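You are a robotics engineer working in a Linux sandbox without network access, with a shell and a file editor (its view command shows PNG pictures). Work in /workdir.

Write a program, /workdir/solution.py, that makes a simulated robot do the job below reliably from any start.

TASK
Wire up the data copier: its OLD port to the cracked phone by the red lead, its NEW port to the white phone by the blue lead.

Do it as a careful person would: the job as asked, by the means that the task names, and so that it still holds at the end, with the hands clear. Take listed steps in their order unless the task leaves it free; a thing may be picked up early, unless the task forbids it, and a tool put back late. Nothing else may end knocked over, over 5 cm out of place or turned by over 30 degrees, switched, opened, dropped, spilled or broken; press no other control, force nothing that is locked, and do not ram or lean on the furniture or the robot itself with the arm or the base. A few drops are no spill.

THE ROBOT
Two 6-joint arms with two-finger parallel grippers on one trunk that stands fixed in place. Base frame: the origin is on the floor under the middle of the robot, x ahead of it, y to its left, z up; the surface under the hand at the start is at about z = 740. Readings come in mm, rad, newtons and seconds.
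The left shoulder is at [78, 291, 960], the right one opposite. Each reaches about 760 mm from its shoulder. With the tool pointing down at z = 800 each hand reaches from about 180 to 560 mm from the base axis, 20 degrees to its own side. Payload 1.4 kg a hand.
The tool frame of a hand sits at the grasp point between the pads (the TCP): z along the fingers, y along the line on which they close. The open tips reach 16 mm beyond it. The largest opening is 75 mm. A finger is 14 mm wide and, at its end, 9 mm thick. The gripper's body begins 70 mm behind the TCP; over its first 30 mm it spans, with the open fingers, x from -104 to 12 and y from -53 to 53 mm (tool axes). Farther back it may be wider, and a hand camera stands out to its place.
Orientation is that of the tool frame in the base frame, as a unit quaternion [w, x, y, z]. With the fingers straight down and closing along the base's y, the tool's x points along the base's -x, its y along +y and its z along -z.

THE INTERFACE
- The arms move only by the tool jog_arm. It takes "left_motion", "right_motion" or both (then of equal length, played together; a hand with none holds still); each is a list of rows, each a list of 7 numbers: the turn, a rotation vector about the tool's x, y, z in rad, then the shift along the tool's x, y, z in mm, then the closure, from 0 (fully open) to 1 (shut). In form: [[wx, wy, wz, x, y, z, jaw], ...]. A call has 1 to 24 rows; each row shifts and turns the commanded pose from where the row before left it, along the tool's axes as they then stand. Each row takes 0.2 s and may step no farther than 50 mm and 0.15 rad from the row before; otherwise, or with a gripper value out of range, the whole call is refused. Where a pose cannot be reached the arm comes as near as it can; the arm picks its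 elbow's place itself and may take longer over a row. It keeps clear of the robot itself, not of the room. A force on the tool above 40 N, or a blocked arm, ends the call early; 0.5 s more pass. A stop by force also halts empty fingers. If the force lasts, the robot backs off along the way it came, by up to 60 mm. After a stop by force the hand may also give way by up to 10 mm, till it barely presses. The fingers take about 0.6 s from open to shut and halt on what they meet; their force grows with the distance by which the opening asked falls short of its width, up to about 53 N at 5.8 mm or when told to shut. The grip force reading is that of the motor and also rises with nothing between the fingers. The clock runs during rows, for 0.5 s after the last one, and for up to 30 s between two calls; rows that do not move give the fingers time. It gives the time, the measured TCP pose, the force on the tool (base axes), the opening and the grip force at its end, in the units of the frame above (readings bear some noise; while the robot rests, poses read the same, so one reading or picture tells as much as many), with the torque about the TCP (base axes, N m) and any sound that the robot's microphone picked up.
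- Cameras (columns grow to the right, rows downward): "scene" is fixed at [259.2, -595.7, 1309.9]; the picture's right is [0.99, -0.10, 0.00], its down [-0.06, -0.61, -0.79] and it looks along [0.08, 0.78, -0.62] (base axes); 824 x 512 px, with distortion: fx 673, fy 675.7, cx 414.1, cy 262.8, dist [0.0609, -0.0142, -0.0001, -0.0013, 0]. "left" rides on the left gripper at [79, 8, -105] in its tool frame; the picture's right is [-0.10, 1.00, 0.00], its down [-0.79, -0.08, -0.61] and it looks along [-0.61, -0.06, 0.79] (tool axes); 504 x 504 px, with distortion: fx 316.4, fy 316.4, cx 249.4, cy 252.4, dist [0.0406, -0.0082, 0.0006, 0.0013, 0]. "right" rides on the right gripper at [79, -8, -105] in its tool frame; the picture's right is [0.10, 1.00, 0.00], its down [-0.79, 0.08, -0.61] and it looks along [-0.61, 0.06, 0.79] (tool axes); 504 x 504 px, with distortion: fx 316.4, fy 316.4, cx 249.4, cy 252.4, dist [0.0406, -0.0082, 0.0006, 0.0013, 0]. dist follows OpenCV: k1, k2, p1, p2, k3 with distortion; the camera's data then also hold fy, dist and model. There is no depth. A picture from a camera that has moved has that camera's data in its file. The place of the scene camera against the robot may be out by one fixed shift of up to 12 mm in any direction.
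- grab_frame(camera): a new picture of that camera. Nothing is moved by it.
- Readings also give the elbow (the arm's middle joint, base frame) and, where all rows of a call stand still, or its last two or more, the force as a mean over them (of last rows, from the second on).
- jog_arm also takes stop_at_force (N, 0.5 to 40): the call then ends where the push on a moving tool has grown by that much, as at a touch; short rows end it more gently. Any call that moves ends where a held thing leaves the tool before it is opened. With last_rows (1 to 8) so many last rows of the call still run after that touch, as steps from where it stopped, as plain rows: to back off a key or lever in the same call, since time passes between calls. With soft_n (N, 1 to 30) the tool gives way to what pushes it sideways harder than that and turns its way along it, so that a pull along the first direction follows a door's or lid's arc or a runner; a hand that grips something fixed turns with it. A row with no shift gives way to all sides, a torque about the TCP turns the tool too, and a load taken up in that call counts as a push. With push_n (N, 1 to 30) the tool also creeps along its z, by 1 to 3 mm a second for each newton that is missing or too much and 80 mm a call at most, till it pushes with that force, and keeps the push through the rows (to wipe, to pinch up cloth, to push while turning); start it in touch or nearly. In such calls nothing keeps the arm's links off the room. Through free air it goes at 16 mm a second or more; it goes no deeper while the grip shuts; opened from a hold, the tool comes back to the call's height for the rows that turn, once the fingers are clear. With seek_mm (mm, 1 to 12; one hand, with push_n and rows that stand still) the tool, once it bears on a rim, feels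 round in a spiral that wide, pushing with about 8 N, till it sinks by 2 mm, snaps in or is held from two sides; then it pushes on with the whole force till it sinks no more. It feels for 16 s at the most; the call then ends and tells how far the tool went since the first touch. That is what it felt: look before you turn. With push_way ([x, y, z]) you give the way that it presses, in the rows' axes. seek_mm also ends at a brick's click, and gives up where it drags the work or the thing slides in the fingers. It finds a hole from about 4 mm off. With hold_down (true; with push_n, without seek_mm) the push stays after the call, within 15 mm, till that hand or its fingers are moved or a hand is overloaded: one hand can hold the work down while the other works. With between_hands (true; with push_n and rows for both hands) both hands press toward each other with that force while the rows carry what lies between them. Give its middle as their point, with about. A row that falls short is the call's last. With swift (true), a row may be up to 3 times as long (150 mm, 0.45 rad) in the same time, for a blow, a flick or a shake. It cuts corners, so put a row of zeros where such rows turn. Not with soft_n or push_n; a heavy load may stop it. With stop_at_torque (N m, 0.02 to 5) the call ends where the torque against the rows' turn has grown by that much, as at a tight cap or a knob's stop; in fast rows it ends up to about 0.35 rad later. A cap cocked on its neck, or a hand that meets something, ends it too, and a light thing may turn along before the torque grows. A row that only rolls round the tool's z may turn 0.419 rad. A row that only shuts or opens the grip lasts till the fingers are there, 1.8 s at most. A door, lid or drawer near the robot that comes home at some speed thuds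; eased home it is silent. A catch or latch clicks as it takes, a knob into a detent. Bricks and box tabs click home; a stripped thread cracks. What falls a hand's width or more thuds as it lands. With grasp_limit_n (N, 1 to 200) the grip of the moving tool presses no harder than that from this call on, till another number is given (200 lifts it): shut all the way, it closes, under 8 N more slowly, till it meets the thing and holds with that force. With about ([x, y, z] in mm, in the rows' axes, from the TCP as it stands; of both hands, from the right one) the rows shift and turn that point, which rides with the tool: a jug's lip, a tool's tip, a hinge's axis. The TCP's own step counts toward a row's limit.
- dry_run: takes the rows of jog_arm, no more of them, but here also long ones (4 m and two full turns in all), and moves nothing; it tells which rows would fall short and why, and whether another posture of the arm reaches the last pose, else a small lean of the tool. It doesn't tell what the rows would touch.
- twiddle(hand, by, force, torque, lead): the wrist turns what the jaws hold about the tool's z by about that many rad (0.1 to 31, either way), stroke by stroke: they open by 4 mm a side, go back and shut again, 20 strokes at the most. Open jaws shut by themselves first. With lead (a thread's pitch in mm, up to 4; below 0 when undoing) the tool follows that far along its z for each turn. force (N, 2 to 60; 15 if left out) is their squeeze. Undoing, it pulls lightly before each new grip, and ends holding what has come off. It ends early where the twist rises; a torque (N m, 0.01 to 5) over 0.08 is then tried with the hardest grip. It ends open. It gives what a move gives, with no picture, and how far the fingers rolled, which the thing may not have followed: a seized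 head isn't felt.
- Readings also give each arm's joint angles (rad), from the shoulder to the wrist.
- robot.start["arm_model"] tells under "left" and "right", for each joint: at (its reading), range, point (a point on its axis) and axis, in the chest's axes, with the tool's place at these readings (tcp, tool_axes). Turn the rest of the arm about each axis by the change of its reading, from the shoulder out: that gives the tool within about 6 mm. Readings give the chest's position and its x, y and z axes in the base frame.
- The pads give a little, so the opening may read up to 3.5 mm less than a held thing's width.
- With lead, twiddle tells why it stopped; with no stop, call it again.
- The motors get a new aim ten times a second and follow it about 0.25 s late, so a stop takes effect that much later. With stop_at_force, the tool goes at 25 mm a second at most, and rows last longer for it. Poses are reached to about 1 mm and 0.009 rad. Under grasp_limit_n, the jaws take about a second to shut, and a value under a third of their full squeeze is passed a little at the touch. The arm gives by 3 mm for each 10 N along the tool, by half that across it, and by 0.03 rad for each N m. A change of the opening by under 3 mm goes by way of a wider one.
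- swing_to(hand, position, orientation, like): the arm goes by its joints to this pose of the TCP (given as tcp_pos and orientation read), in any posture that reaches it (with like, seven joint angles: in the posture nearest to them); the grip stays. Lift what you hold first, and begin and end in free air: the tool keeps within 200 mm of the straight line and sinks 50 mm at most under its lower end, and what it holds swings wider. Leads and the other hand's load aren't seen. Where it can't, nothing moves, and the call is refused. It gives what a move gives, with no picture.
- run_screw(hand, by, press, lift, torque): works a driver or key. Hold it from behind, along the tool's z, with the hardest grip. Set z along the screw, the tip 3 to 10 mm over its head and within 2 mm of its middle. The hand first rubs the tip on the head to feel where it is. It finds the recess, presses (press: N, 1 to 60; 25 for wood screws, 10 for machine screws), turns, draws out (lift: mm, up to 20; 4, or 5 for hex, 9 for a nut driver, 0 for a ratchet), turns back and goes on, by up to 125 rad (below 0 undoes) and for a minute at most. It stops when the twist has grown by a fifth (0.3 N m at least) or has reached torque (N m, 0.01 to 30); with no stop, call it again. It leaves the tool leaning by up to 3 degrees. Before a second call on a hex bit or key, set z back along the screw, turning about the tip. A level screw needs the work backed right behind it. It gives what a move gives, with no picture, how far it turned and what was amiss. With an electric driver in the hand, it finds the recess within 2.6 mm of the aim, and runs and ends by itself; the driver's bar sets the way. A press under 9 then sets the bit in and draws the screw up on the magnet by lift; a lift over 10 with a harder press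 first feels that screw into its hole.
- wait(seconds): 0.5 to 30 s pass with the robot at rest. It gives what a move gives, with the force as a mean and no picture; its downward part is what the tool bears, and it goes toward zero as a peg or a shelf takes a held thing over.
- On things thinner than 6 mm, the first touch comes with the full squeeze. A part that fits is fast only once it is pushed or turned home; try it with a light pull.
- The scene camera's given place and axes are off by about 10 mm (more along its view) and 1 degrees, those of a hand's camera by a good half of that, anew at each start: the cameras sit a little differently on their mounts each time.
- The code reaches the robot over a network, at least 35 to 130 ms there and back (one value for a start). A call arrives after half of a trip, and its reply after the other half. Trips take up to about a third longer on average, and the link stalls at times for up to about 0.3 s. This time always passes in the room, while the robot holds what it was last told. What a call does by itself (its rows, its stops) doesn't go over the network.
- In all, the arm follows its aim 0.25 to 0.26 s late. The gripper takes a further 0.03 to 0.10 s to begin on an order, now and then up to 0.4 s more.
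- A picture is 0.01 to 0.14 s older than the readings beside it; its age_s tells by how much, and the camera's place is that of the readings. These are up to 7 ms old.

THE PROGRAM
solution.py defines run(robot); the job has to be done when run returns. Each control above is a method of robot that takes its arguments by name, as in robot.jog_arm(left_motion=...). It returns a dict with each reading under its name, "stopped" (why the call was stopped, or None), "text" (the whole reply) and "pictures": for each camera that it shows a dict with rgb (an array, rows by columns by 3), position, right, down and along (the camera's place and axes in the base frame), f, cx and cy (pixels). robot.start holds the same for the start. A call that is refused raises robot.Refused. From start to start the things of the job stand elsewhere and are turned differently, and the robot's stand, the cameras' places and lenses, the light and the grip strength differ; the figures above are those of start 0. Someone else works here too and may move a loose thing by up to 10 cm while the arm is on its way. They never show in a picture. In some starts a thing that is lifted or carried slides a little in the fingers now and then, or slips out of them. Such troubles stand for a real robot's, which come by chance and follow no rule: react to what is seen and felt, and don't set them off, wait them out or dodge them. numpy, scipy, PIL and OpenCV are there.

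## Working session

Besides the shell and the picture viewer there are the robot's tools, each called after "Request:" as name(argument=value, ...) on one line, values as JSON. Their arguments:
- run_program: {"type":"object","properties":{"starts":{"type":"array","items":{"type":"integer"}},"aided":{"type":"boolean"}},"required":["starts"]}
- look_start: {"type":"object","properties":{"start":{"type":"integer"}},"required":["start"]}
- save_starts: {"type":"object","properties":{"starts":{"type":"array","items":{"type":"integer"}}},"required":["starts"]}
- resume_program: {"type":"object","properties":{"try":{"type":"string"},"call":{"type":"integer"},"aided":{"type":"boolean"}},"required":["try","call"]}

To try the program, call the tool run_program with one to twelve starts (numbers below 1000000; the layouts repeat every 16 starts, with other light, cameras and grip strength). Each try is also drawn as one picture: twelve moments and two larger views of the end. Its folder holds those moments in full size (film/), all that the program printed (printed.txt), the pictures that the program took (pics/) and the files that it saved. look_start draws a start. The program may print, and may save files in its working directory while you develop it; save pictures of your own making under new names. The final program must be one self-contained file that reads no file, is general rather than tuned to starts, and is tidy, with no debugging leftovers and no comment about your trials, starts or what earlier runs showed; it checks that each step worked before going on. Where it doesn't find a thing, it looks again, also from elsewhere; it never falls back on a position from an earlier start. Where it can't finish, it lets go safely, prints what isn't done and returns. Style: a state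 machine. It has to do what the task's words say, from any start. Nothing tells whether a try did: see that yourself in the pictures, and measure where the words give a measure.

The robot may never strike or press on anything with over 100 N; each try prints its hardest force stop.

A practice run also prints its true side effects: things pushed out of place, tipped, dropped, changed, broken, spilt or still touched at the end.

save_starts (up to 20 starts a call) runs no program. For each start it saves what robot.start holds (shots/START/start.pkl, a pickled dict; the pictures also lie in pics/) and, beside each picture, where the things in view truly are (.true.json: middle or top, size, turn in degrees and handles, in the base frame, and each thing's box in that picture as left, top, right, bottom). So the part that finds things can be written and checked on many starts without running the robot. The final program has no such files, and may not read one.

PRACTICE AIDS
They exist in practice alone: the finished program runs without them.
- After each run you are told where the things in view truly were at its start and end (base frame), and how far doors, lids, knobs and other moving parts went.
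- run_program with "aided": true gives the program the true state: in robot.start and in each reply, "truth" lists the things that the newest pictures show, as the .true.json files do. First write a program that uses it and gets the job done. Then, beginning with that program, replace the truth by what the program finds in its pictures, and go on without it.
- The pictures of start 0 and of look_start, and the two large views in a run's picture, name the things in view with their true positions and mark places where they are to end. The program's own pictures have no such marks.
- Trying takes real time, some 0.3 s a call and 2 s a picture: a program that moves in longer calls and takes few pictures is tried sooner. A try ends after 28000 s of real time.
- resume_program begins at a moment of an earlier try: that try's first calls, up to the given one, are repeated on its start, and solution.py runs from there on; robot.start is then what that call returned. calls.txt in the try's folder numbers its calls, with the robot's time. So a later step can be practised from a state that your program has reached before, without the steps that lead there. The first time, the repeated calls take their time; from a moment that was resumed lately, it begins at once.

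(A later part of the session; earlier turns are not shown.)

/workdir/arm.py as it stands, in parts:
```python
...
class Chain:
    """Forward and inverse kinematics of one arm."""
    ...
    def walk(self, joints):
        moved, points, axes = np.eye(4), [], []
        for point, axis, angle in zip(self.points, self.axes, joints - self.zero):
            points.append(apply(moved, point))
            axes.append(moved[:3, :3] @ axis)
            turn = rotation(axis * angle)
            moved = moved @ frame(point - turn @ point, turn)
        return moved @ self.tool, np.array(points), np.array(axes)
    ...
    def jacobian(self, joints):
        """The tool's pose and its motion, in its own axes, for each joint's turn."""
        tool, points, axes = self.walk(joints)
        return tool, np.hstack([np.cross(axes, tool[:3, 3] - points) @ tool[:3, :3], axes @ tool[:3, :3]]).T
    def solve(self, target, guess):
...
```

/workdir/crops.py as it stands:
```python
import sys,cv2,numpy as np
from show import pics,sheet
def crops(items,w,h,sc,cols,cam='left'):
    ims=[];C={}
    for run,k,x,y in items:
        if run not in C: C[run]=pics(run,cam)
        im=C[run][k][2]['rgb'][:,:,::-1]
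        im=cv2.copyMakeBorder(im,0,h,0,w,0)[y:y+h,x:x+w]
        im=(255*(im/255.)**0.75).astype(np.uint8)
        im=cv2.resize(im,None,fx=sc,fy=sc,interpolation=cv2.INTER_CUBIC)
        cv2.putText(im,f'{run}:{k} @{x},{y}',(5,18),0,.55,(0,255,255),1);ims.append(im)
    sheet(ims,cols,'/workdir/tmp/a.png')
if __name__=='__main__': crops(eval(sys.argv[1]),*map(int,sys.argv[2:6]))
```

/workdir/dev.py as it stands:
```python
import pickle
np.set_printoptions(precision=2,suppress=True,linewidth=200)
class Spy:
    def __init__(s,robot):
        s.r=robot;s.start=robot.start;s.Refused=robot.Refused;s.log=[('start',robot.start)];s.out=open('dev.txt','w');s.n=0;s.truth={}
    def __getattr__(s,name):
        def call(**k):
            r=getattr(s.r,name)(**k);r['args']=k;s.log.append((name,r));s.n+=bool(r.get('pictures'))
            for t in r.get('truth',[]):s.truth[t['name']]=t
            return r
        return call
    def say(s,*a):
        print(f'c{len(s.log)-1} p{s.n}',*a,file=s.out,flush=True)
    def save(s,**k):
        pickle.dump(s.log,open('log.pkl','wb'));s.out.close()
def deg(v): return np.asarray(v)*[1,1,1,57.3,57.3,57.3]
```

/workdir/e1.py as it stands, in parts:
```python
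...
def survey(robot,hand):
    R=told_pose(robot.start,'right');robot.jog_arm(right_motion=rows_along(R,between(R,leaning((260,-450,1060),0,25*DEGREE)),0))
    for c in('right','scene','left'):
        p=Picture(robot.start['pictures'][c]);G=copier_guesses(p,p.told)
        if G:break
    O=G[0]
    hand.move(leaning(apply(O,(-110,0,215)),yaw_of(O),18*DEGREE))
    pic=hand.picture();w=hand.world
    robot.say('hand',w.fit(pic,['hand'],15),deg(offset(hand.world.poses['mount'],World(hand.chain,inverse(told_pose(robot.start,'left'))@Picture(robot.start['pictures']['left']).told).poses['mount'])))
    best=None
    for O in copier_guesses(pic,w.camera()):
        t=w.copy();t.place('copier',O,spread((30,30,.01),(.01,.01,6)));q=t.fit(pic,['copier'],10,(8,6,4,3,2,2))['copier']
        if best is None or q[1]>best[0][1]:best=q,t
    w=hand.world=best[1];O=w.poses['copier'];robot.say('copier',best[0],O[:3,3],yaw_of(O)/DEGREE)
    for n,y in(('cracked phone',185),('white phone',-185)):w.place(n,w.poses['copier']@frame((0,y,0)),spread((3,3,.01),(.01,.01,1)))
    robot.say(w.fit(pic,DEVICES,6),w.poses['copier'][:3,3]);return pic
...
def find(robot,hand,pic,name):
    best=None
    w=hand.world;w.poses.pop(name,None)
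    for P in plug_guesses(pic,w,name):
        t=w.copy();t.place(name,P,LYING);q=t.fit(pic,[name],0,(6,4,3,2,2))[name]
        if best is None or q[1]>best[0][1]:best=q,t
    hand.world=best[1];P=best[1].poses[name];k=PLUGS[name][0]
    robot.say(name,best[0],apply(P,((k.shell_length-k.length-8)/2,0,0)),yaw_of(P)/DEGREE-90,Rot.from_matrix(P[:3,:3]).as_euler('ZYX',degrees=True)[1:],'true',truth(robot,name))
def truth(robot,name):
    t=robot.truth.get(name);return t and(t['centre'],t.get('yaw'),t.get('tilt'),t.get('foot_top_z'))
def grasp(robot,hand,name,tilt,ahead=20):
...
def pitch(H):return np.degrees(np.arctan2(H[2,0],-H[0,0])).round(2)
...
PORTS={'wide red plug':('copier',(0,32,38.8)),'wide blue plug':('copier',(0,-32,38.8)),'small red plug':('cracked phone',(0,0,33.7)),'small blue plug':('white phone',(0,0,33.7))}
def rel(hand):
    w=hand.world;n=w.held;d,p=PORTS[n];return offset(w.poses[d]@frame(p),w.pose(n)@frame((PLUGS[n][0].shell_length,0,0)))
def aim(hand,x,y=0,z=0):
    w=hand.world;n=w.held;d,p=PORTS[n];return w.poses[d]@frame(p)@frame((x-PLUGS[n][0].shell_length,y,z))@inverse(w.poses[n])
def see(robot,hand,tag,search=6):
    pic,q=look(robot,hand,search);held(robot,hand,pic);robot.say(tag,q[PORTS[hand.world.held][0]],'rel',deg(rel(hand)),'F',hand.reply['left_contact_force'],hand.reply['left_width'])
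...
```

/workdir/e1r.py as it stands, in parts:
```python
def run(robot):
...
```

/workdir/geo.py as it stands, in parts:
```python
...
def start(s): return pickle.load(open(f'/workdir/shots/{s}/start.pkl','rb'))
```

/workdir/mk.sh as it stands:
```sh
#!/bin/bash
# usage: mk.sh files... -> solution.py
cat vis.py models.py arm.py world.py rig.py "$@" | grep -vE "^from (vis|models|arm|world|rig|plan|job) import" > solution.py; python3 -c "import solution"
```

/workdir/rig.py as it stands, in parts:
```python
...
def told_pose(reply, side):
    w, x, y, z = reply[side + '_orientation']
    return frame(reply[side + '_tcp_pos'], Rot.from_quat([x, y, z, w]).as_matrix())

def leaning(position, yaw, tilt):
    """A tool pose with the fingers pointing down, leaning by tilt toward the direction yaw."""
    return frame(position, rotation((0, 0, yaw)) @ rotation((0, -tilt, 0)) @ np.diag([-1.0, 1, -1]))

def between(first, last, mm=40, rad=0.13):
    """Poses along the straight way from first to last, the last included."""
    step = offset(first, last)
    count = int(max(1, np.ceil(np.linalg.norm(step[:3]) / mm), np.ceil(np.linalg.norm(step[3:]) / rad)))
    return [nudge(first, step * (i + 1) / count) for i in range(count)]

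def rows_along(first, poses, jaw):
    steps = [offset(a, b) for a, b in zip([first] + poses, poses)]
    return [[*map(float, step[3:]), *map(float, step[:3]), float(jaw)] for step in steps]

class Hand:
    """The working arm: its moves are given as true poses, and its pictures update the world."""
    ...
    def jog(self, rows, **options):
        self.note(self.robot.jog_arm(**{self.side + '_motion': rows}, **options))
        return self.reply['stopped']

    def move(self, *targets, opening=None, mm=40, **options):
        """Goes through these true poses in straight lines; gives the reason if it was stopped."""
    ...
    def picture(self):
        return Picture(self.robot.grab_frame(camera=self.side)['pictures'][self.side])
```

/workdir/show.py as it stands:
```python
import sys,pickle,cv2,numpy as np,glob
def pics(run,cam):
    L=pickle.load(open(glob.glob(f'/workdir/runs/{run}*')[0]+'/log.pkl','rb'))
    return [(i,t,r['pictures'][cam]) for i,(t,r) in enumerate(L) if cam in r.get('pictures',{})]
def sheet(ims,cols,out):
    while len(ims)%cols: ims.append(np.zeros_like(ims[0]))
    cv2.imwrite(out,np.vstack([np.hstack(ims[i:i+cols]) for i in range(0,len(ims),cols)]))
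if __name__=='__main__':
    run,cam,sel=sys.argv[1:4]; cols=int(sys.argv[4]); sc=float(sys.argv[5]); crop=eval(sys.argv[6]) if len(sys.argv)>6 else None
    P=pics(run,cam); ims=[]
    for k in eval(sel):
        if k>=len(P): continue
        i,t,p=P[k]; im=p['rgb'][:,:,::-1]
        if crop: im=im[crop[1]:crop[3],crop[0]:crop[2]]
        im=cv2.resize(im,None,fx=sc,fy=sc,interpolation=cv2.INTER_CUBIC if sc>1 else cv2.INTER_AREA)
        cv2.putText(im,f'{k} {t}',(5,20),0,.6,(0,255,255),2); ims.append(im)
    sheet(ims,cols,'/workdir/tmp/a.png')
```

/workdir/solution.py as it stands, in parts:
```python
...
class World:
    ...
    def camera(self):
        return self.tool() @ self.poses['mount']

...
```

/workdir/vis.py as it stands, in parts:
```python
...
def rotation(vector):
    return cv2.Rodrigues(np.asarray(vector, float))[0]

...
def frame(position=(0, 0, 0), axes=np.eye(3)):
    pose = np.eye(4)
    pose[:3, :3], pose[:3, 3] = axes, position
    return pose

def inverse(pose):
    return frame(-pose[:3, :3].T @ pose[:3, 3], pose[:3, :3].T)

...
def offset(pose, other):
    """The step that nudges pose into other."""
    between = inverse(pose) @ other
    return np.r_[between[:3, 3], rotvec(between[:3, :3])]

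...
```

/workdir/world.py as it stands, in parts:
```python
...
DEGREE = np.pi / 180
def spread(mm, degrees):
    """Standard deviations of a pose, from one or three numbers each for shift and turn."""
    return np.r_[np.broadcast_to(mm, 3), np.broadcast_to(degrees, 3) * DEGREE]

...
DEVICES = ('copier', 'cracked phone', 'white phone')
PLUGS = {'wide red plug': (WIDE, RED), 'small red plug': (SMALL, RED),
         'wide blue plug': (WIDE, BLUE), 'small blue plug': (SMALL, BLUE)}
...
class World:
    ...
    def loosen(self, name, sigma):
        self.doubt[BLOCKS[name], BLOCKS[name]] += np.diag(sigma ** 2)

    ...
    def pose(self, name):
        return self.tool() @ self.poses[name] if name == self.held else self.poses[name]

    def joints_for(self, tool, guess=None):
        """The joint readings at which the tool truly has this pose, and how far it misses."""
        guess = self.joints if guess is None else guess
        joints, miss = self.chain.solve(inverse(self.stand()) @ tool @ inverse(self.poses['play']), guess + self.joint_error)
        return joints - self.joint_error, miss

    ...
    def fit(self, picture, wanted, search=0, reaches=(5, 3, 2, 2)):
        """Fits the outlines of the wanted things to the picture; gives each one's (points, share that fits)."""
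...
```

View /workdir/tmp/a.png

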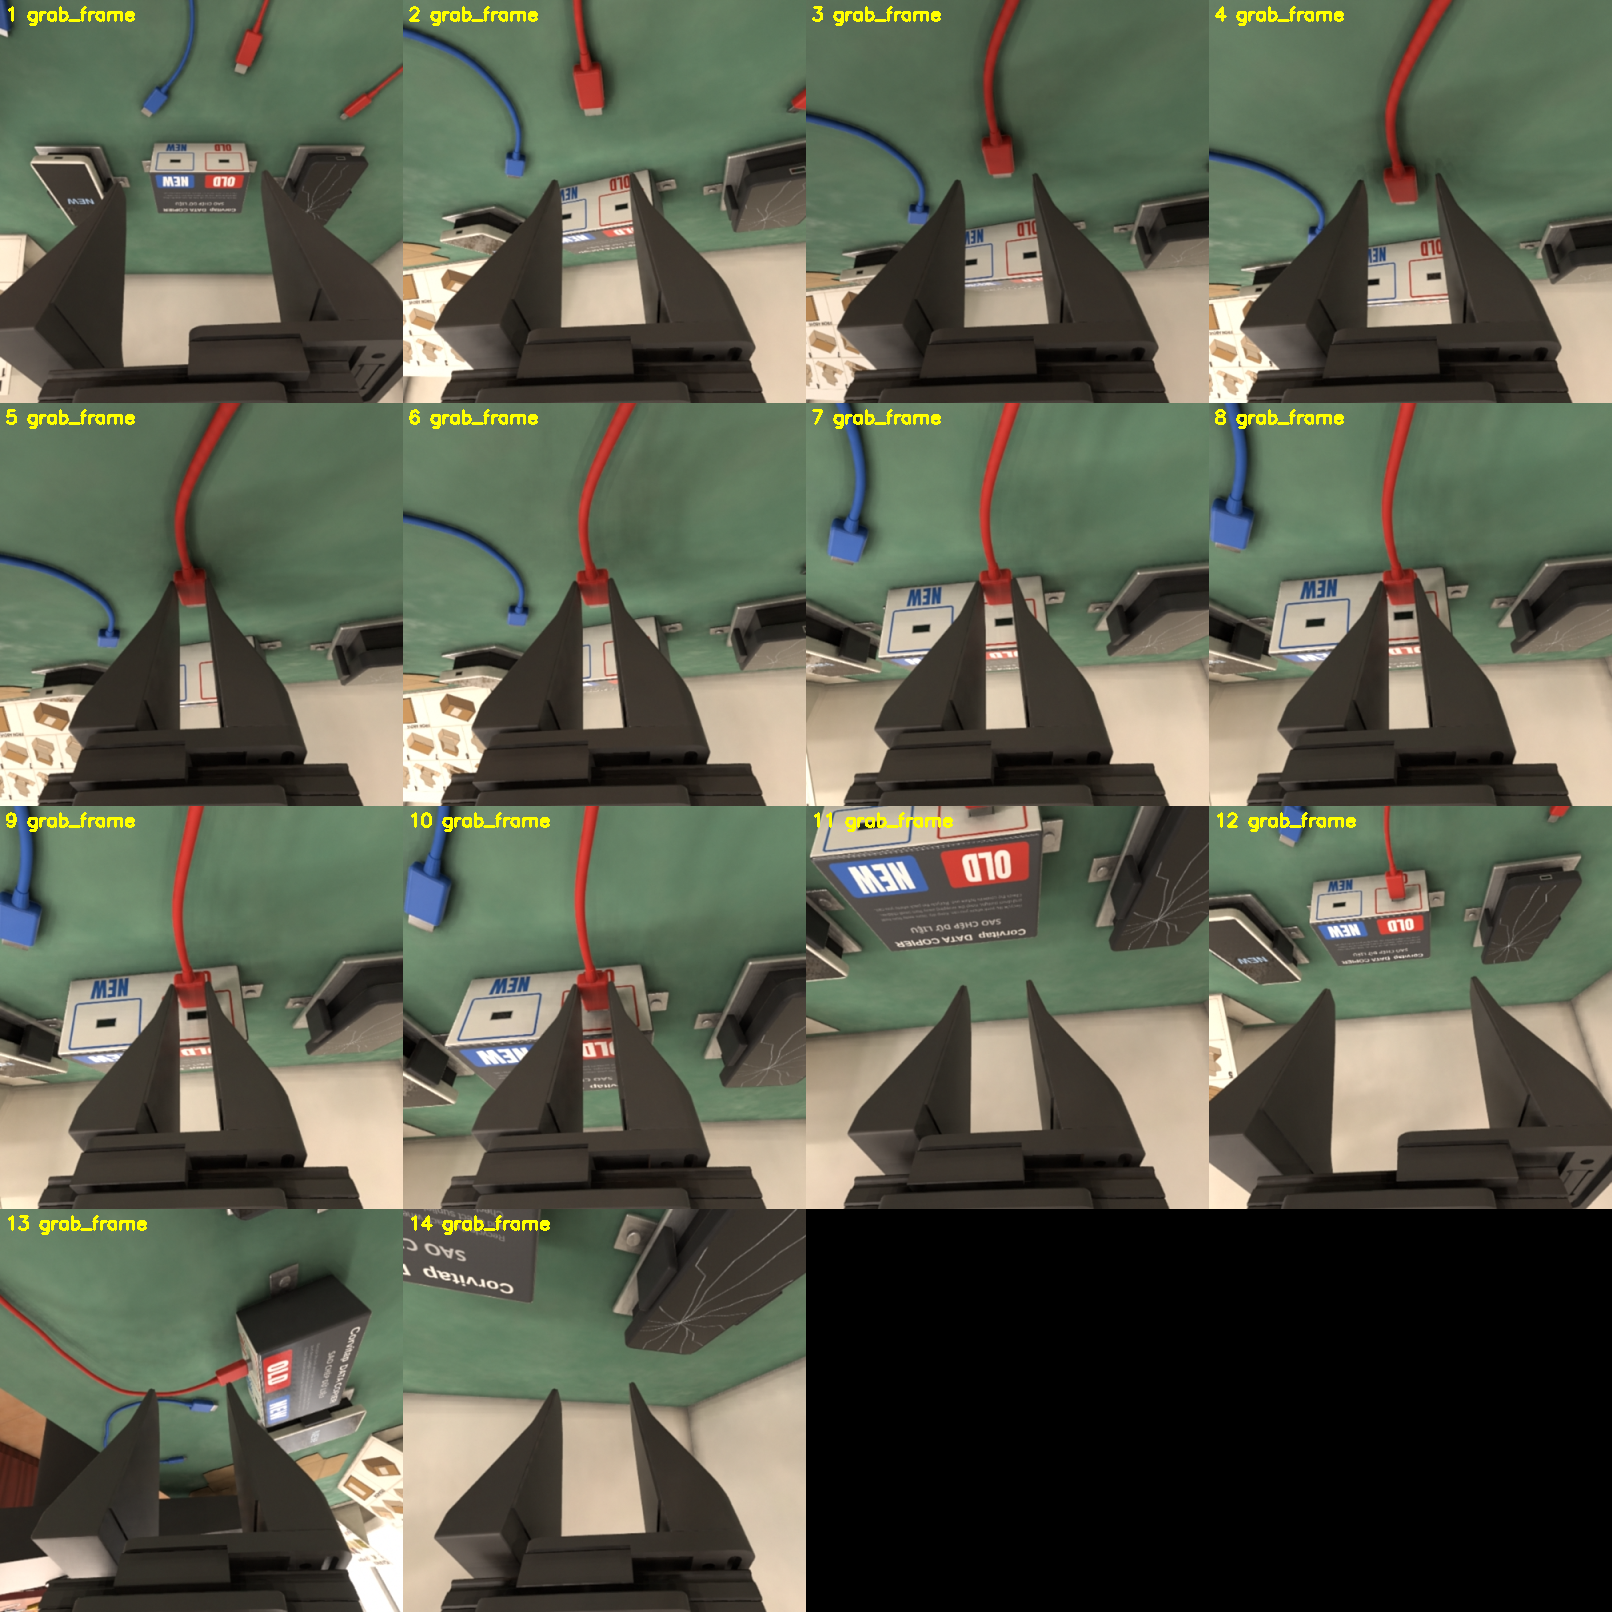

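View /workdir/runs/005_start0/film.png

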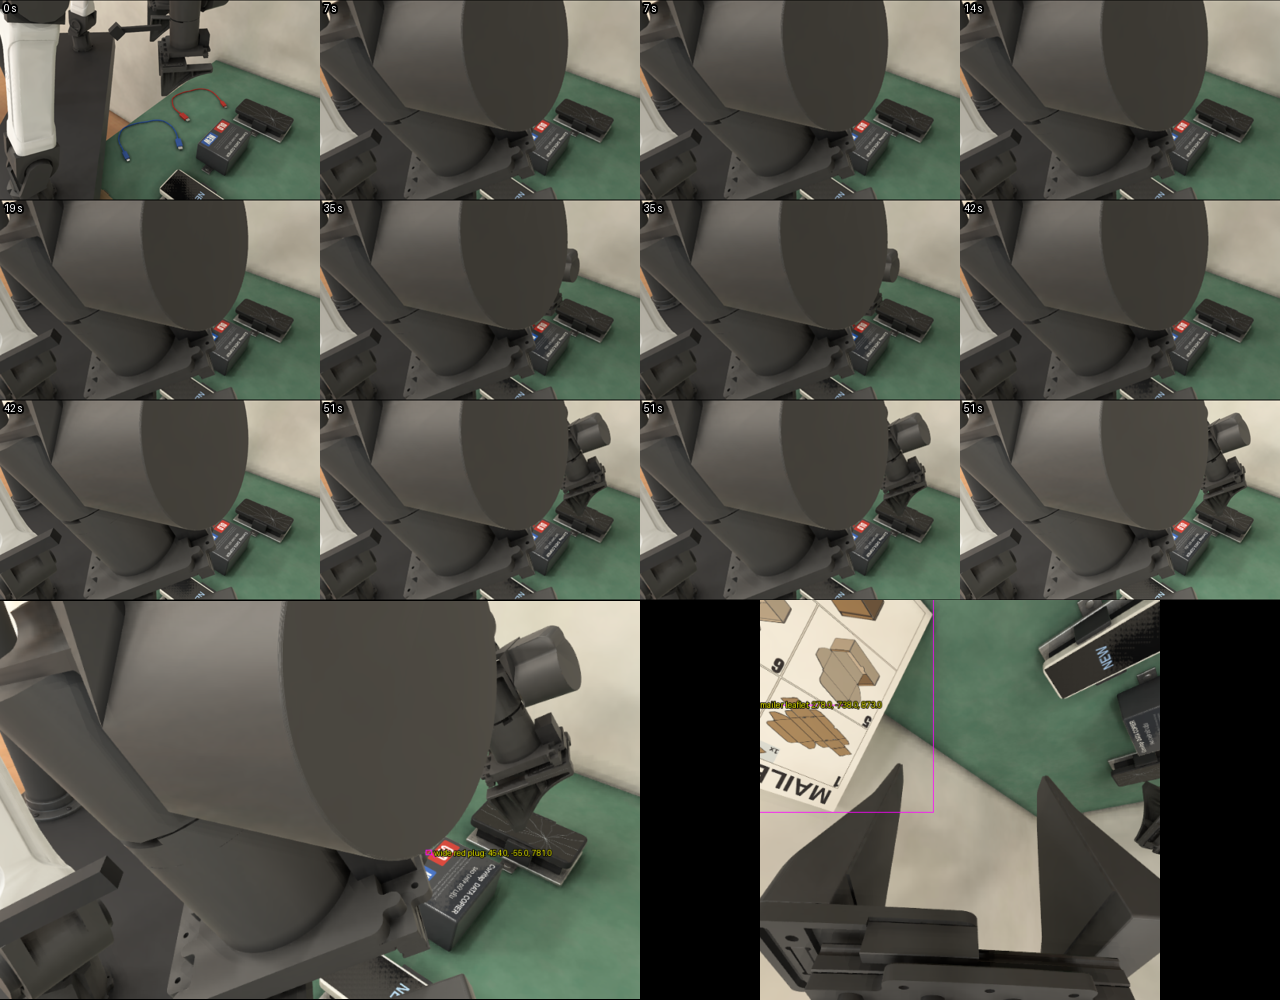

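```bash
cd /workdir && cat > t8.py <<'E'
import pickle,numpy as np
from rig import *
np.set_printoptions(precision=3,suppress=True,linewidth=200)
L=pickle.load(open('runs/005_start0/log.pkl','rb'))
ch=Chain(L[0][1],'left')
for i,(n,r) in enumerate(L):
    if 'left_joint angles' in r and 8<=i<=25:
        q=np.array(r['left_joint angles'])[ch.live];T=told_pose(r,'left')
        print(i,n,q,T[:3,3].round(1),np.degrees(np.arccos(-T[2,2])).round(1),r['left_contact_force'],r['left_ft_torque'],r['left_width'])
print(L[20][1]['text'])
q=np.array(L[18][1]['left_joint angles'])[ch.live]
T,J=ch.jacobian(q);print(J);print(ch.walk(q)[1]);print(ch.limits)
F=np.array([-8.9,9.5,4.2]);print('tau',J[:3].T@(T[:3,:3].T@F)/1000)
E
python3 t8.py; cat runs/005_start0/printed.txt | tail -20
```

```text
8 jog_arm [ 0.67   0.583  2.025  0.009  1.408 -0.375] [388.   25.7 770.8] 31.1 [-0.9, 0.2, 2.3] [0.01, 0.1, 0.01] 37.8
10 jog_arm [ 0.672  0.583  2.028  0.     1.408 -0.375] [388.   25.6 769.4] 31.8 [-0.4, -0.5, 1.9] [0.06, 0.04, 0.03] 15.7
12 jog_arm [ 0.672  0.513  2.016  0.093  1.408 -0.375] [384.6  26.6 795.3] 31.1 [3.2, -1.7, -2.2] [-0.07, -0.08, -0.01] 15.7
14 jog_arm [ 0.756  0.688  1.676  0.209  1.573 -0.066] [422.  -37.5 805.7] 32.6 [-3.5, 3.5, 0.5] [-0.02, -0.11, -0.03] 15.7
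16 jog_arm [ 0.759  0.728  1.604  0.236  1.576 -0.063] [430.9 -46.2 806.3] 32.9 [-0.9, 1.9, 1.3] [-0.03, 0.0, -0.03] 15.7
18 jog_arm [ 0.766  0.747  1.569  0.253  1.581 -0.061] [432.9 -53.4 806.4] 32.9 [-0.5, 0.8, -0.3] [-0.01, -0.05, -0.04] 15.7
20 jog_arm [ 0.768  1.045  0.916  0.853  1.59  -0.059] [447.7 -66.1 813.3] 18.8 [-8.9, 9.5, 4.2] [0.03, 0.05, -0.05] 15.7
22 jog_arm [ 0.768  1.066  0.878  0.812  1.59  -0.056] [460.4 -77.8 814.8] 22.1 [-4.7, 5.4, 3.1] [0.0, -0.03, 0.06] 31.5
23 jog_arm [ 0.766  0.916  0.874  0.744  1.59  -0.052] [ 482.4 -100.6  903.3] 34.7 [-0.6, 0.7, -1.9] [-0.03, 0.01, -0.01] 31.6
25 jog_arm [ 0.737  0.361  1.571  0.6    1.569 -0.075] [405.6 -10.2 954.5] 34.9 [2.7, -2.6, -0.5] [0.01, -0.02, 0.0] 75.0
t: 35.3
left_tcp_pos: [447.7, -66.1, 813.3]
left_orientation: [0.156, 0.395, 0.904, -0.048]
left_contact_force: [-8.9, 9.5, 4.2]
left_mean force: [-8.7, 8.99, 3.44]
left_ft_torque: [0.03, 0.05, -0.05]
left_width: 15.7
left_gripper_force: 52.9
left_joint angles: [0.768, 1.045, 0.0, 0.916, 0.853, 1.59, -0.059]
left_elbow: [236.3, 127.6, 1094.9]
right_tcp_pos: [262.6, -451.9, 1059.4]
right_orientation: [0.216, -0.001, 0.976, -0.002]
right_contact_force: [1.3, 0.7, -1.2]
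right_mean force: [-0.14, 0.46, -0.57]
right_ft_torque: [-0.01, 0.01, 0.0]
right_width: 75.1
right_gripper_force: 0.0
right_joint angles: [-0.724, -0.209, 0.0, 1.698, 1.312, 1.29, -0.677]
right_elbow: [34.2, -278.9, 1216.6]
left joints allow a turn about the tool's z of: [1.92, -2.094]
the left tool went since the first touch: [4.7, -4.7, 6.1]
chest position: [0.9, -0.2, 959.4]
chest axes: [[1.0, 0.0, 0.0002], [0.0, 1.0, -0.0002], [-0.0002, 0.0002, 1.0]]
[[ -35.051  395.858  461.539  239.85    10.146    0.065]
 [-512.235  -27.607  -28.981  -14.203  165.929  -44.032]
 [  -2.875  331.251   75.545  -43.874   -2.766    0.001]
 [   0.54     0.061    0.061    0.061   -0.998    0.   ]
 [  -0.042    0.998    0.998    0.998    0.061   -0.   ]
 [   0.84     0.01     0.01     0.01     0.      -1.   ]]
[[  61.16   299.688  918.5  ]
 [  75.58   285.837  959.4  ]
 [ 204.763  161.408 1153.127]
 [ 363.849    8.352 1031.097]
 [ 416.764  -42.503  990.284]
 [ 406.855  -32.451  939.261]]
[[-2.583  3.019]
 [-1.536  2.059]
 [ 0.035  3.054]
 [-1.536  1.536]
 [ 0.035  3.107]
 [-2.059  2.059]]
tau [-0.404 -0.07   3.202  2.542  0.16  -0.011]
Traceback (most recent call last):
  File "solution.py", line 630, in run
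    grasp(robot,hand,n,28*DEGREE)
    ~~~~~^^^^^^^^^^^^^^^^^^^^^^^^
  File "solution.py", line 598, in grasp
    hand.move(target(up),opening=38);pic,q=look(robot,hand);robot.say(q,deg(offset(target(up),hand.world.tool())));find(robot,hand,pic,name)
                                                                                                                   ~~~~^^^^^^^^^^^^^^^^^^^^^
  File "solution.py", line 588, in find
    hand.world=best[1];P=best[1].poses[name];k=PLUGS[name][0]
               ~~~~^^^
TypeError: 'NoneType' object is not subscriptable
```

```bash
cd /workdir && python3 crops.py "[('005',9,190,170),('005',10,190,170),('005',12,190,50),('005',13,230,150),('005',5,190,170),('005',7,190,170)]" 110 110 5 3
```

```text
(no output)
```

View /workdir/tmp/a.png

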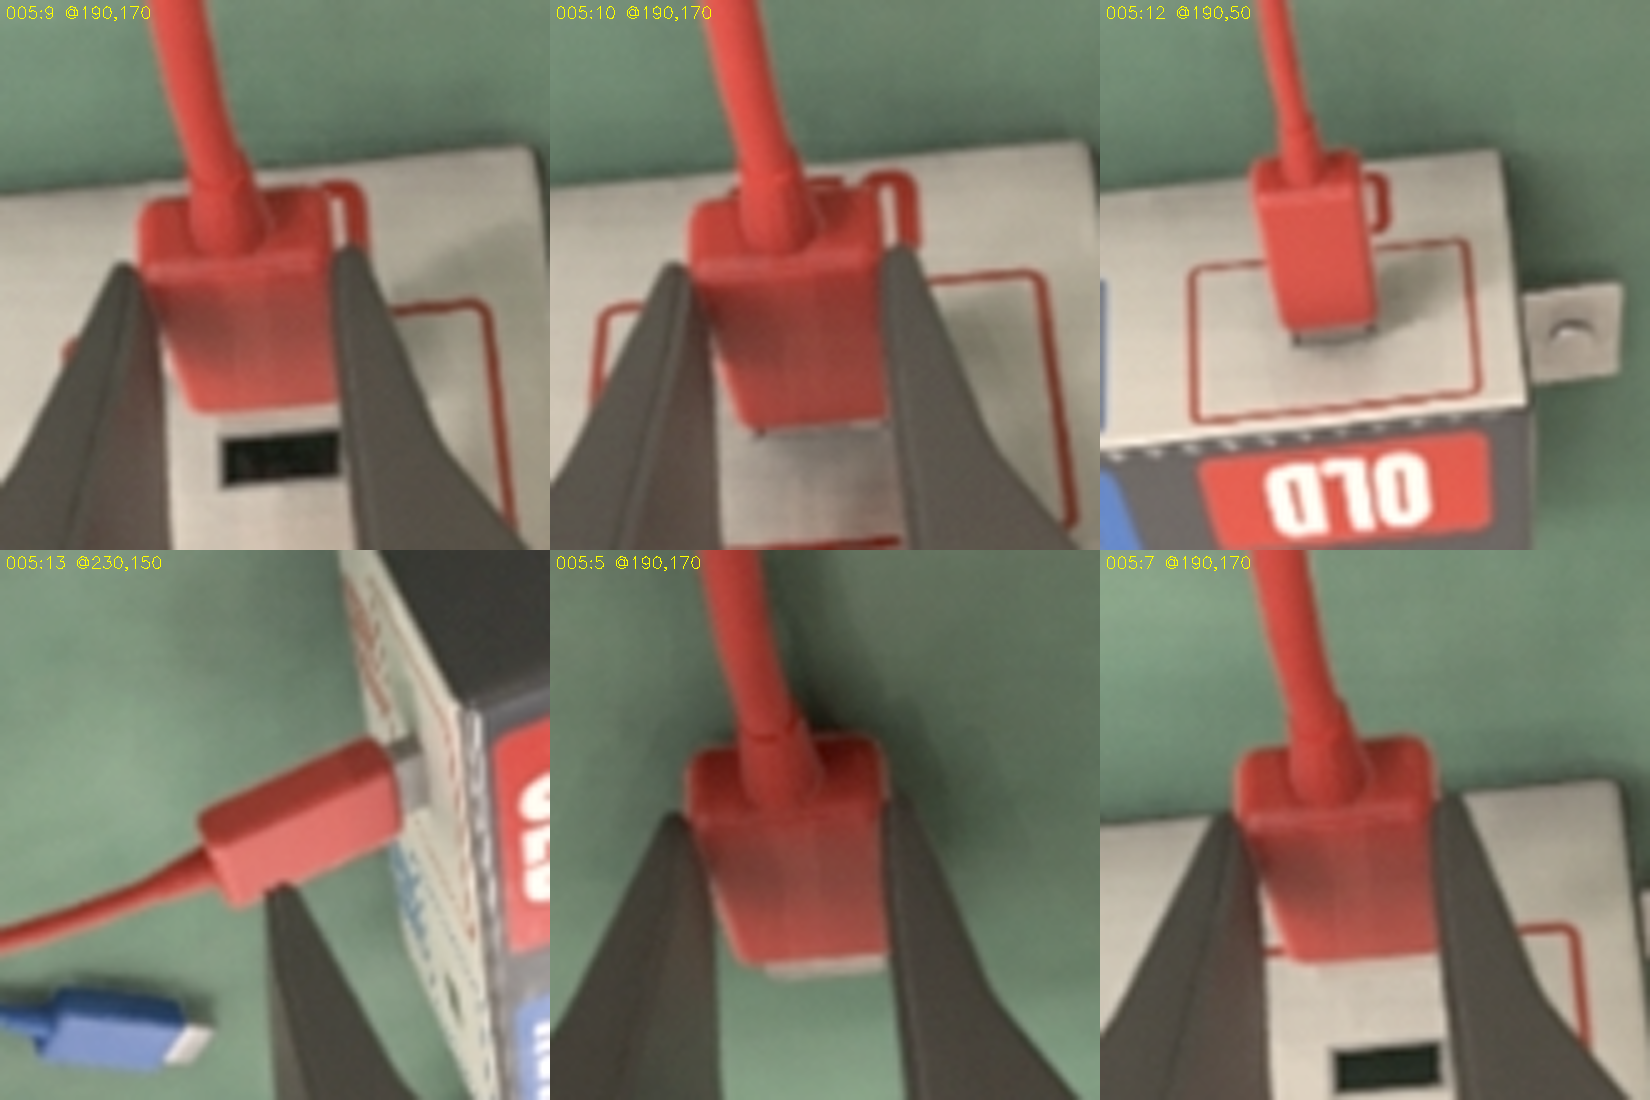

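```bash
cd /workdir
cat runs/004_start0/solution.py | tail -45; cat > t9.py <<'E'
import pickle,numpy as np,sys
from rig import *
np.set_printoptions(precision=1,suppress=True,linewidth=200)
L=pickle.load(open('runs/004_start0/log.pkl','rb'))
ch=Chain(L[0][1],'left')
print([ (n,list(r.keys())[-3:]) for n,r in L[:6]],len(L))
E
python3 t9.py; cat t7.py | head -40
```

```text
        self.limits = np.array(model['range'])[self.live]
        self.tool = chest @ frame(model['tcp'], Rot.from_matrix(np.array(model['tool_axes'], float).T).as_matrix())
    def walk(self, joints):
        moved, points, axes = np.eye(4), [], []
        for point, axis, angle in zip(self.points, self.axes, joints - self.zero):
            points.append(apply(moved, point))
            axes.append(moved[:3, :3] @ axis)
            turn = rotation(axis * angle)
            moved = moved @ frame(point - turn @ point, turn)
        return moved @ self.tool, np.array(points), np.array(axes)
    def pose(self, joints):
        return self.walk(joints)[0]
    def jacobian(self, joints):
        """The tool's pose and its motion, in its own axes, for each joint's turn."""
        tool, points, axes = self.walk(joints)
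        return tool, np.hstack([np.cross(axes, tool[:3, 3] - points) @ tool[:3, :3], axes @ tool[:3, :3]]).T
    def solve(self, target, guess):
        joints, scale = np.array(guess, float), np.array([1, 1, 1, 200, 200, 200])
        for _ in range(60):
            tool, slopes = self.jacobian(joints)
            error, slopes = offset(tool, target) * scale, slopes * scale[:, None]
            if np.abs(error).max() < 1e-3:
                break
            step = np.linalg.solve(slopes.T @ slopes + 25 * np.eye(6), slopes.T @ error)
            joints += step * min(1, 0.3 / np.abs(step).max())
        return joints, float(np.abs(error).max())
def run(robot):
    x=X(robot);x.rec0=x.rec
    import builtins
    def rec(tag,r,h='left'):
        x.log.append((tag,r));x.r=r;return r
    x.rec=rec
    try:
        ch=Chain(robot.start,'left')
        x.go('right',[260,-450,1060],tool(0,25))
        x.go('left',[380,-40,900],tool(-45,25))
        x.go('left',[380,-50,815],tool(-45,30))
        q0,_=ch.solve(frame(*x.cmd['left']),np.array(x.r['left_joint angles'])[ch.live])
        amp=np.radians([.9,1.0,1.4,2.2,2.5,2.5]);per=np.array([36,28,44,32,40,24])
        for k in range(90):
            q=q0+amp*(2/np.pi)*np.arcsin(np.sin(2*np.pi*k/per))
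            T=ch.pose(q);x.go('left',T[:3,3],T[:3,:3]);x.r['qc']=q
            x.pic('left')
        x.go('left',[380,-40,900],tool(-45,25))
    finally: x.save()
[('start', ['chest axes', 'pictures', 'arm_model']), ('go', ['chest position', 'chest axes', 'pictures']), ('go', ['chest position', 'chest axes', 'pictures']), ('go', ['chest position', 'chest axes', 'pictures']), ('go', ['chest axes', 'pictures', 'qc']), ('pic', ['text', 'taken', 'pictures'])] 185
from ba2 import *; from geo import start
g,poses0,mount0,data0=pickle.load(open('tmp/ba1.pkl','rb'));g.update(aS=10,ash=2.25,ush=1.3,asw=6)
def on_height(picture, camera, pixels, z):
    ways = picture.rays(pixels) @ camera[:3, :3].T
    return camera[:3, 3] + ways * ((z - camera[2, 3]) / np.minimum(ways[:, 2], -1e-3))[:, None]
def guesses(pic,cam):
    spots={}
    for c in(RED,BLUE):
        m=cv2.morphologyEx(pic.masks[c].astype(np.uint8),cv2.MORPH_CLOSE,np.ones((3,3),np.uint8));spots[c]=[]
        for k in cv2.findContours(m,cv2.RETR_EXTERNAL,cv2.CHAIN_APPROX_NONE)[0]:
            if len(k)<12: continue
            f=on_height(pic,cam,k[:,0],800)[:,:2].astype(np.float32);(x,y),(a,b),_=cv2.minAreaRect(f)
            if 12<min(a,b)<50 and 25<max(a,b)<75: spots[c].append(np.array([x,y]))
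    out=[]
    for r in spots[RED]:
        for b in spots[BLUE]:
            if 45<np.linalg.norm(r-b)<85:
                d=r-b;out.append(level(*(r+b)/2,740,np.arctan2(d[1],d[0])-np.pi/2)@frame((-16.5,0,0)))
    return out
S={n:solids(n,g) for n in poses0};H=solids('hand',g);ims=[]
for s in range(16):
    st=start(s)
    for c in('right','scene'):
        pic=Picture(st['pictures'][c]);G=guesses(pic,pic.told)
        if not G: print(s,c,'none');continue
        O=G[0];hand=[(H,toolpose(st,c))] if c!='scene' else []
        cam=fitcam(pic,pic.told,lambda cam:[(S['copier'],O)]+[(H,cam@inverse(pic.told)@h[1]) for h in hand],[0],(8,5,3,2,2),10)[0]
        P={'copier':O,'cracked':O@frame((0,185,0)),'white':O@frame((0,-185,0))}
        mk=lambda cam:[(S[n],P[n]) for n in P]+[(H,cam@inverse(pic.told)@h[1]) for h in hand]
        cam,pts,e,w=fitcam(pic,cam,mk,[0,1,2],(5,3,2,2),0)
        print(s,c,len(G),O[:2,3],np.degrees(yaw_of(O)).round(1),[(int((pts['thing']==t).sum()),round(float(np.mean(((abs(e)<1)&(w>.3))[pts['thing']==t])),2)) for t in range(3) if (pts['thing']==t).any()])
```

```bash
cd /workdir && cat plot.py && cat > t9.py <<'E'
import pickle,numpy as np,sys,cv2
from rig import *
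from plot import *
np.set_printoptions(precision=1,suppress=True,linewidth=200)
for run in('004_start0',):
  L=pickle.load(open(f'runs/{run}/log.pkl','rb'))
  ch=Chain(L[0][1],'left')
  R=[r for n,r in L if 'qc' in r]
  qc=np.array([r['qc'] for r in R]);q=np.array([np.array(r['left_joint angles'])[ch.live] for r in R]);t=np.array([r['t'] for r in R])
  print(np.diff(t).round(1))
  for k in range(30): print(k,((qc[k]-qc[0])*1000),((q[k]-qc[k])*1000),offset(ch.pose(qc[k]),ch.pose(q[k]))[:3],R[k]['left_contact_force'])
E
python3 t9.py
```

```text
import cv2,numpy as np
COL=[(200,0,0),(0,0,220),(0,150,0),(0,0,0),(200,0,200),(0,160,200)]
def panel(series,title='',w=330,h=250,line=True):
    im=np.full((h,w,3),255,np.uint8)
    X=np.concatenate([np.asarray(s[0],float) for s in series]);Y=np.concatenate([np.asarray(s[1],float) for s in series])
    x0,x1,y0,y1=X.min(),X.max()+1e-9,Y.min(),Y.max()+1e-9
    f=lambda x,y:np.c_[35+(np.asarray(x)-x0)/(x1-x0)*(w-45),h-20-(np.asarray(y)-y0)/(y1-y0)*(h-40)].round().astype(np.int32)
    if y0<0<y1: cv2.polylines(im,[f([x0,x1],[0,0])],False,(200,200,200))
    for s,c in zip(series,COL):
        p=f(*s)
        if line: cv2.polylines(im,[p],False,c,1,cv2.LINE_AA)
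        for q in p: cv2.circle(im,tuple(q),1,c,-1)
    for t,o in((title,(60,12)),(f'{y1:.2f}',(0,22)),(f'{y0:.2f}',(0,h-22)),(f'{x0:.1f}',(35,h-4)),(f'{x1:.1f}',(w-40,h-4))):cv2.putText(im,t,o,0,.4,(0,0,0))
    return im
[0.8 1.6 1.6 0.8 0.8 0.8 0.9 0.8 0.9 1.8 1.6 0.8 0.8 0.9 1.  1.6 0.8 0.8 0.9 1.  0.9 0.8 1.  0.9 1.7 1.6 0.9 1.  0.8 0.8 0.9 0.8 1.6 1.1 0.8 0.8 1.1 1.5 0.9 1.6 1.6 0.8 1.6 0.8 0.8 0.9 0.9 0.9 0.8
 1.6 0.8 1.6 0.8 1.  0.9 1.6 1.6 1.6 1.6 0.8 0.8 0.9 0.8 0.9 1.5 1.  1.  0.8 1.7 1.6 1.5 0.9 0.8 0.8 1.6 0.8 1.6 1.8 0.8 1.6 0.8 1.7 1.2 1.6 1.  0.8 0.8 0.8 1.1]
0 [0. 0. 0. 0. 0. 0.] [-0.3  1.1 -0.9 -0.7  0.8 -0.3] [-0.2  0.3  0.3] [1.2, 0.1, 1.4]
1 [1.7 2.5 2.2 4.8 4.4 7.3] [-2.1  3.6  3.9 -8.5 -3.6 -7.6] [1.  0.7 1.8] [-1.2, 2.0, 1.2]
2 [ 3.5  5.   4.4  9.6  8.7 14.5] [ -1.8   6.1  -3.4 -10.3  -6.   -7.8] [-1.9  0.   2.1] [-1.8, -0.5, -0.6]
3 [ 5.2  7.5  6.7 14.4 13.1 21.8] [ -0.6   3.6   2.4 -15.1  -3.3  -5.1] [-1.3 -0.2  2. ] [0.2, 1.1, 0.1]
4 [ 7.  10.   8.9 19.2 17.5 29.1] [ -0.3   3.1   4.2 -15.9  -6.7  -1.4] [-0.8 -1.   2. ] [0.0, -0.2, 0.0]
5 [ 8.7 12.5 11.1 24.  21.8 36.4] [ -0.1   2.6   2.  -13.7  -4.1  -5.6] [-1.5 -0.6  1.6] [0.6, 1.0, 1.3]
6 [10.5 15.  13.3 28.8 26.2 43.6] [  1.2   0.1   4.7 -18.5   0.6  -5.9] [-2.2 -0.4  1.2] [0.3, 0.0, 0.2]
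7 [12.2 17.5 15.5 33.6 30.5 36.4] [ -3.6   0.6   7.5 -23.3  -3.8   1.4] [-2.   0.7  1.9] [2.4, -3.3, -0.8]
8 [14.  15.  17.8 38.4 34.9 29.1] [ -4.3   5.1   4.3 -14.1  -8.1   1.6] [0.3 0.4 2.7] [2.6, -1.2, 0.2]
9 [15.7 12.5 20.  33.6 39.3 21.8] [ -4.1   9.6   9.1 -16.3  -8.5   3.9] [3.5 0.2 4.6] [-1.9, 2.7, 0.1]
10 [14.  10.  22.2 28.8 43.6 14.5] [ -2.3  12.1 -13.1   2.5  -4.9   2.2] [-1.3 -0.1  2.7] [-0.8, 1.5, 0.0]
11 [12.2  7.5 24.4 24.  39.3  7.3] [ -0.6  12.6 -15.4   7.3  -0.5   6.4] [-1.  -0.3  2.4] [0.1, -0.4, -1.4]
12 [10.5  5.  22.2 19.2 34.9  0. ] [  3.2  13.1 -21.1  15.1   3.9   6.7] [-1.6 -1.3  1.7] [0.8, -0.2, -2.3]
13 [ 8.7  2.5 20.  14.4 30.5 -7.3] [  4.9  14.6 -22.9  14.9   8.2   7. ] [-1.9 -1.4  2. ] [3.2, -3.6, -2.0]
14 [  7.    0.   17.8   9.6  26.2 -14.5] [  1.7  17.1 -22.7  17.7   5.6   7.3] [-0.3 -0.3  2.8] [-2.1, 2.7, 0.6]
15 [  5.2  -2.5  15.5   4.8  21.8 -21.8] [  1.4  15.6 -20.5  13.5   4.9   0.5] [-0.8 -0.   2.7] [-2.5, 1.0, 0.0]
16 [  3.5  -5.   13.3   0.   17.5 -29.1] [  1.2  15.1 -28.3  22.3   2.3   1.8] [-2.4 -0.3  1.5] [0.0, 0.6, -0.1]
17 [  1.7  -7.5  11.1  -4.8  13.1 -36.4] [  1.9  15.5 -33.   27.1   4.7   1.1] [-3.2 -0.2  1.1] [2.3, -3.1, -1.5]
18 [  0.  -10.    8.9  -9.6   8.7 -43.6] [  1.7  18.  -30.8  27.9   2.    4.4] [-1.1 -0.7  2.1] [-0.8, 1.0, 0.1]
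19 [ -1.7 -12.5   6.7 -14.4   4.4 -36.4] [  6.4  18.5 -32.6  24.7  10.4  -0.9] [-2.5 -1.4  2.2] [0.5, 1.2, -0.3]
20 [ -3.5 -15.    4.4 -19.2   0.  -29.1] [  0.1  19.  -31.4  18.5   0.8  -3.2] [-3.2  0.1  2.9] [-1.9, 1.9, -0.2]
21 [ -5.2 -17.5   2.2 -24.   -4.4 -21.8] [  2.9  16.5 -29.1  20.3   7.1  -3.5] [-2.6 -0.2  2.1] [1.0, -2.1, -1.0]
22 [ -7.  -15.    0.  -28.8  -8.7 -14.5] [  3.6  14.  -26.9  25.1   5.5  -3.7] [-1.3 -0.7  1.3] [-0.2, 0.3, -0.8]
23 [ -8.7 -12.5  -2.2 -33.6 -13.1  -7.3] [  5.4  13.5 -35.7  31.9   8.9  -2. ] [-3.9 -1.2  0.2] [-2.6, 3.3, 0.1]
24 [-10.5 -10.   -4.4 -38.4 -17.5  -0. ] [  5.1  11.  -29.5  23.7   9.2  -2.3] [-3.9 -1.   0.3] [-3.4, 3.1, -0.7]
25 [-12.2  -7.5  -6.7 -33.6 -21.8   7.3] [  6.9   6.5 -17.3   6.9  12.6  -0.6] [-3.9 -1.4  0.5] [0.6, 0.0, 0.4]
26 [-14.   -5.   -8.9 -28.8 -26.2  14.5] [ 1.6  4.1 -6.  -4.9  3.9 -0.8] [-2.5 -0.2  1.1] [0.5, -0.7, 1.6]
27 [-15.7  -2.5 -11.1 -24.  -30.5  21.8] [ 3.4  5.6 -1.8 -2.7  3.3 -3.1] [ 0.6 -0.9  1.8] [-2.7, 2.5, 1.2]
28 [-14.    0.  -13.3 -19.2 -34.9  29.1] [ -0.4   3.1   1.4 -10.5   2.7  -8.4] [-0.8  1.   1.5] [0.5, -0.1, -0.3]
29 [-12.2   2.5 -15.5 -14.4 -39.3  36.4] [  1.9   5.6   0.6 -10.3   0.   -5.6] [-0.1 -0.6  2.3] [-3.3, 3.8, -0.6]
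```

```bash
cd /workdir && python3 - <<'E'
s=open('e1.py').read()
s=s.replace("R=told_pose(robot.start,'right');robot.jog_arm(right_motion=rows_along(R,between(R,leaning((260,-450,1060),0,25*DEGREE)),0))","park(robot)")
s='''def park(robot):
    chain=Chain(robot.start,'right');q=np.array(robot.start['right_joint angles'])[chain.live]
    up=chain.solve(frame((0,0,70))@chain.pose(q)@frame(axes=rotation((0,-.25,0))),q)[0]
    Q=[q+(up-q)*s for s in np.linspace(0,1,4)]+[np.r_[a,up[1:]] for a in np.linspace(up[0],-1.6,21)[1:]]
    P=[chain.pose(j) for j in Q];robot.jog_arm(right_motion=rows_along(P[0],P[1:],0))
STIFF=np.array([80,80,80,12,12,12.])*1000
def press(hand,x,y,z,F,pitch=0,yaw=0,n=3,rest=0,fy=0,fz=0):
    w=hand.world;name=w.held;d,p=PORTS[name];port=w.poses[d]@frame(p)
    tip=w.poses[name]@frame((PLUGS[name][0].shell_length,0,0))
    goal=port@frame((x,y,z),rotation((0,pitch*DEGREE,yaw*DEGREE)))@inverse(tip)
    q,_=w.joints_for(goal);T,J=w.chain.jacobian(q+w.joint_error)
    f=goal[:3,:3].T@port[:3,:3]@np.array([F,fy,fz]);tau=J.T@np.r_[f,np.cross(tip[:3,3],f)]
    qc=q+tau/STIFF;q0=w.chain.solve(hand.command,w.joints)[0]
    n=max(n,int(np.abs(qc-q0).max()/.05)+1)
    P=[hand.command]+[w.chain.pose(q0+(qc-q0)*(i+1)/n) for i in range(n)];P+=[P[-1]]*rest
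    st=hand.jog(rows_along(P[0],P[1:],hand.jaw));hand.command=P[-1];hand.reply['qc']=qc;hand.reply['qg']=q
    if st:hand.robot.say('STOPPED',st);hand.command=w.chain.pose(w.joints)
    extra=[l for l in hand.reply['text'].split('\\n') if not l.startswith(('left','right','chest','t:','truth'))]
    if extra:hand.robot.say(str(extra)[:200])
def glance(robot,hand,tag,pic=True):
    w=hand.world;n=w.held;d,p=PORTS[n];a=deg(rel(hand));q=None
    if pic:
        pic=hand.picture();w.loosen(n,spread((.3,.05,.3),(.1,1,.1)));q=w.fit(pic,[*DEVICES,n,'hand']);q=q[d],q[n]
    robot.say(tag,'t',hand.reply['t'],'pre',a[:3].round(1),'rel',deg(rel(hand)).round(1),'F',(np.array(hand.reply['left_contact_force'])@w.poses[d][:3,:3]).round(1),'H',w.poses[n][:3,3].round(1),pitch(w.poses[n]).round(1),q and q[1])
'''+s
open('e1.py','w').write(s)
open('e2r.py','w').write('''def run(robot):
    robot=Spy(robot)
    try:
        hand=Hand(robot,'left');pic=survey(robot,hand)
        n='wide red plug'
        find(robot,hand,pic,n)
        grasp(robot,hand,n,28*DEGREE)
        for x in(-25,-10):
            hand.move(aim(hand,x,-10),mm=20);see(robot,hand,x)
        for x in(-6,-3):
            press(hand,x,-10,0,0);glance(robot,hand,x)
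        for F in(0,2,4,6,9,12,15,18,12,6,3,0):
            press(hand,0,-10,0,F);glance(robot,hand,f'F{F}')
        for x in(-6,-6,-3,-3):
            press(hand,x,0,0,0);glance(robot,hand,x)
        for F in(0,2,4,6,9,12,15,18,12,6,0):
            press(hand,0 if F<5 else 6,0,0,F);glance(robot,hand,f'F{F}')
        robot.say(truth(robot,n))
        for F in(-2,-4,-6):
            press(hand,6,0,0,F);glance(robot,hand,f'F{F}')
        robot.grab_frame(camera='scene')
    finally: robot.save()
''')
E
./mk.sh dev.py e1.py e2r.py
```

```text
(no output)
```

Request:
run_program(starts=[0], aided=true)

```text
start 0: the program ran to its end; ended at 87 s after 82 calls; force stops 0; side effects: wc red lead a is still touched; picture: runs/006_start0/film.png
truly, at the start (base frame, mm): red data lead middle [439.0, 135.0, 742.0]; wide red plug middle [395.0, 28.0, 744.0], turned -151.0 degrees; small red plug middle [539.0, 83.0, 744.0], turned -169.0 degrees; blue data lead middle [267.0, -18.0, 742.0]; wide blue plug middle [362.0, -83.0, 744.0], turned -176.0 degrees; small blue plug middle [211.0, -116.0, 744.0], turned -158.0 degrees; mailer left inner wall middle [164.0, -267.0, 741.0], turned to 0.0 degrees (shut 90.0, open 0.0)
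truly, at the end (base frame, mm): red data lead middle [438.0, 69.0, 755.0]; wide red plug middle [458.0, -58.0, 780.0], turned -135.0 degrees; blue data lead middle [267.0, -18.0, 742.0]; wide blue plug middle [362.0, -83.0, 744.0], turned -176.0 degrees; small blue plug middle [211.0, -116.0, 744.0], turned -158.0 degrees; mailer right lid wing middle [67.0, -614.0, 741.0], turned to 0.0 degrees (shut 90.0, open 0.0); mailer leaflet middle [278.0, -738.0, 873.0], turned -135.0 degrees; label feeder middle [-106.0, -786.0, 777.0], turned -135.0 degrees; mailer right wall top middle [-97.0, -528.0, 741.0], turned to 0.0 degrees (shut 90.0, open 0.0); mailer right inner wall middle [-122.0, -553.0, 741.0], turned to 0.0 degrees (shut 90.0, open 0.0); mailer left inner wall middle [164.0, -267.0, 741.0], turned to 0.0 degrees (shut 90.0, open 0.0); wrapped phone middle [-216.0, -597.0, 748.0], turned -133.0 degrees; boxed cable middle [-241.0, -700.0, 748.0], turned -132.0 degrees
truly, parts that move: mailer left inner wall turns from 90 (shut) to 0 (open) degrees: 0 at the start, 0 to 0 on the way, 0 at the end; mailer lid turns from 90 (shut) to 0 (open) degrees: -0 at the start, -0 to -0 on the way, -0 at the end; mailer tuck flap turns from 90 (shut) to 0 (open) degrees: -0 at the start, -0 to -0 on the way, -0 at the end; mailer left lid wing turns from 90 (shut) to 0 (open) degrees: 0 at the start, 0 to 0 on the way, 0 at the end; mailer right lid wing turns from 90 (shut) to 0 (open) degrees: 0 at the start, 0 to 0 on the way, 0 at the end; mailer right wall top turns from 90 (shut) to 0 (open) degrees: 0 at the start, 0 to 0 on the way, 0 at the end; mailer right inner wall turns from 90 (shut) to 0 (open) degrees: 0 at the start, 0 to 0 on the way, 0 at the end
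```

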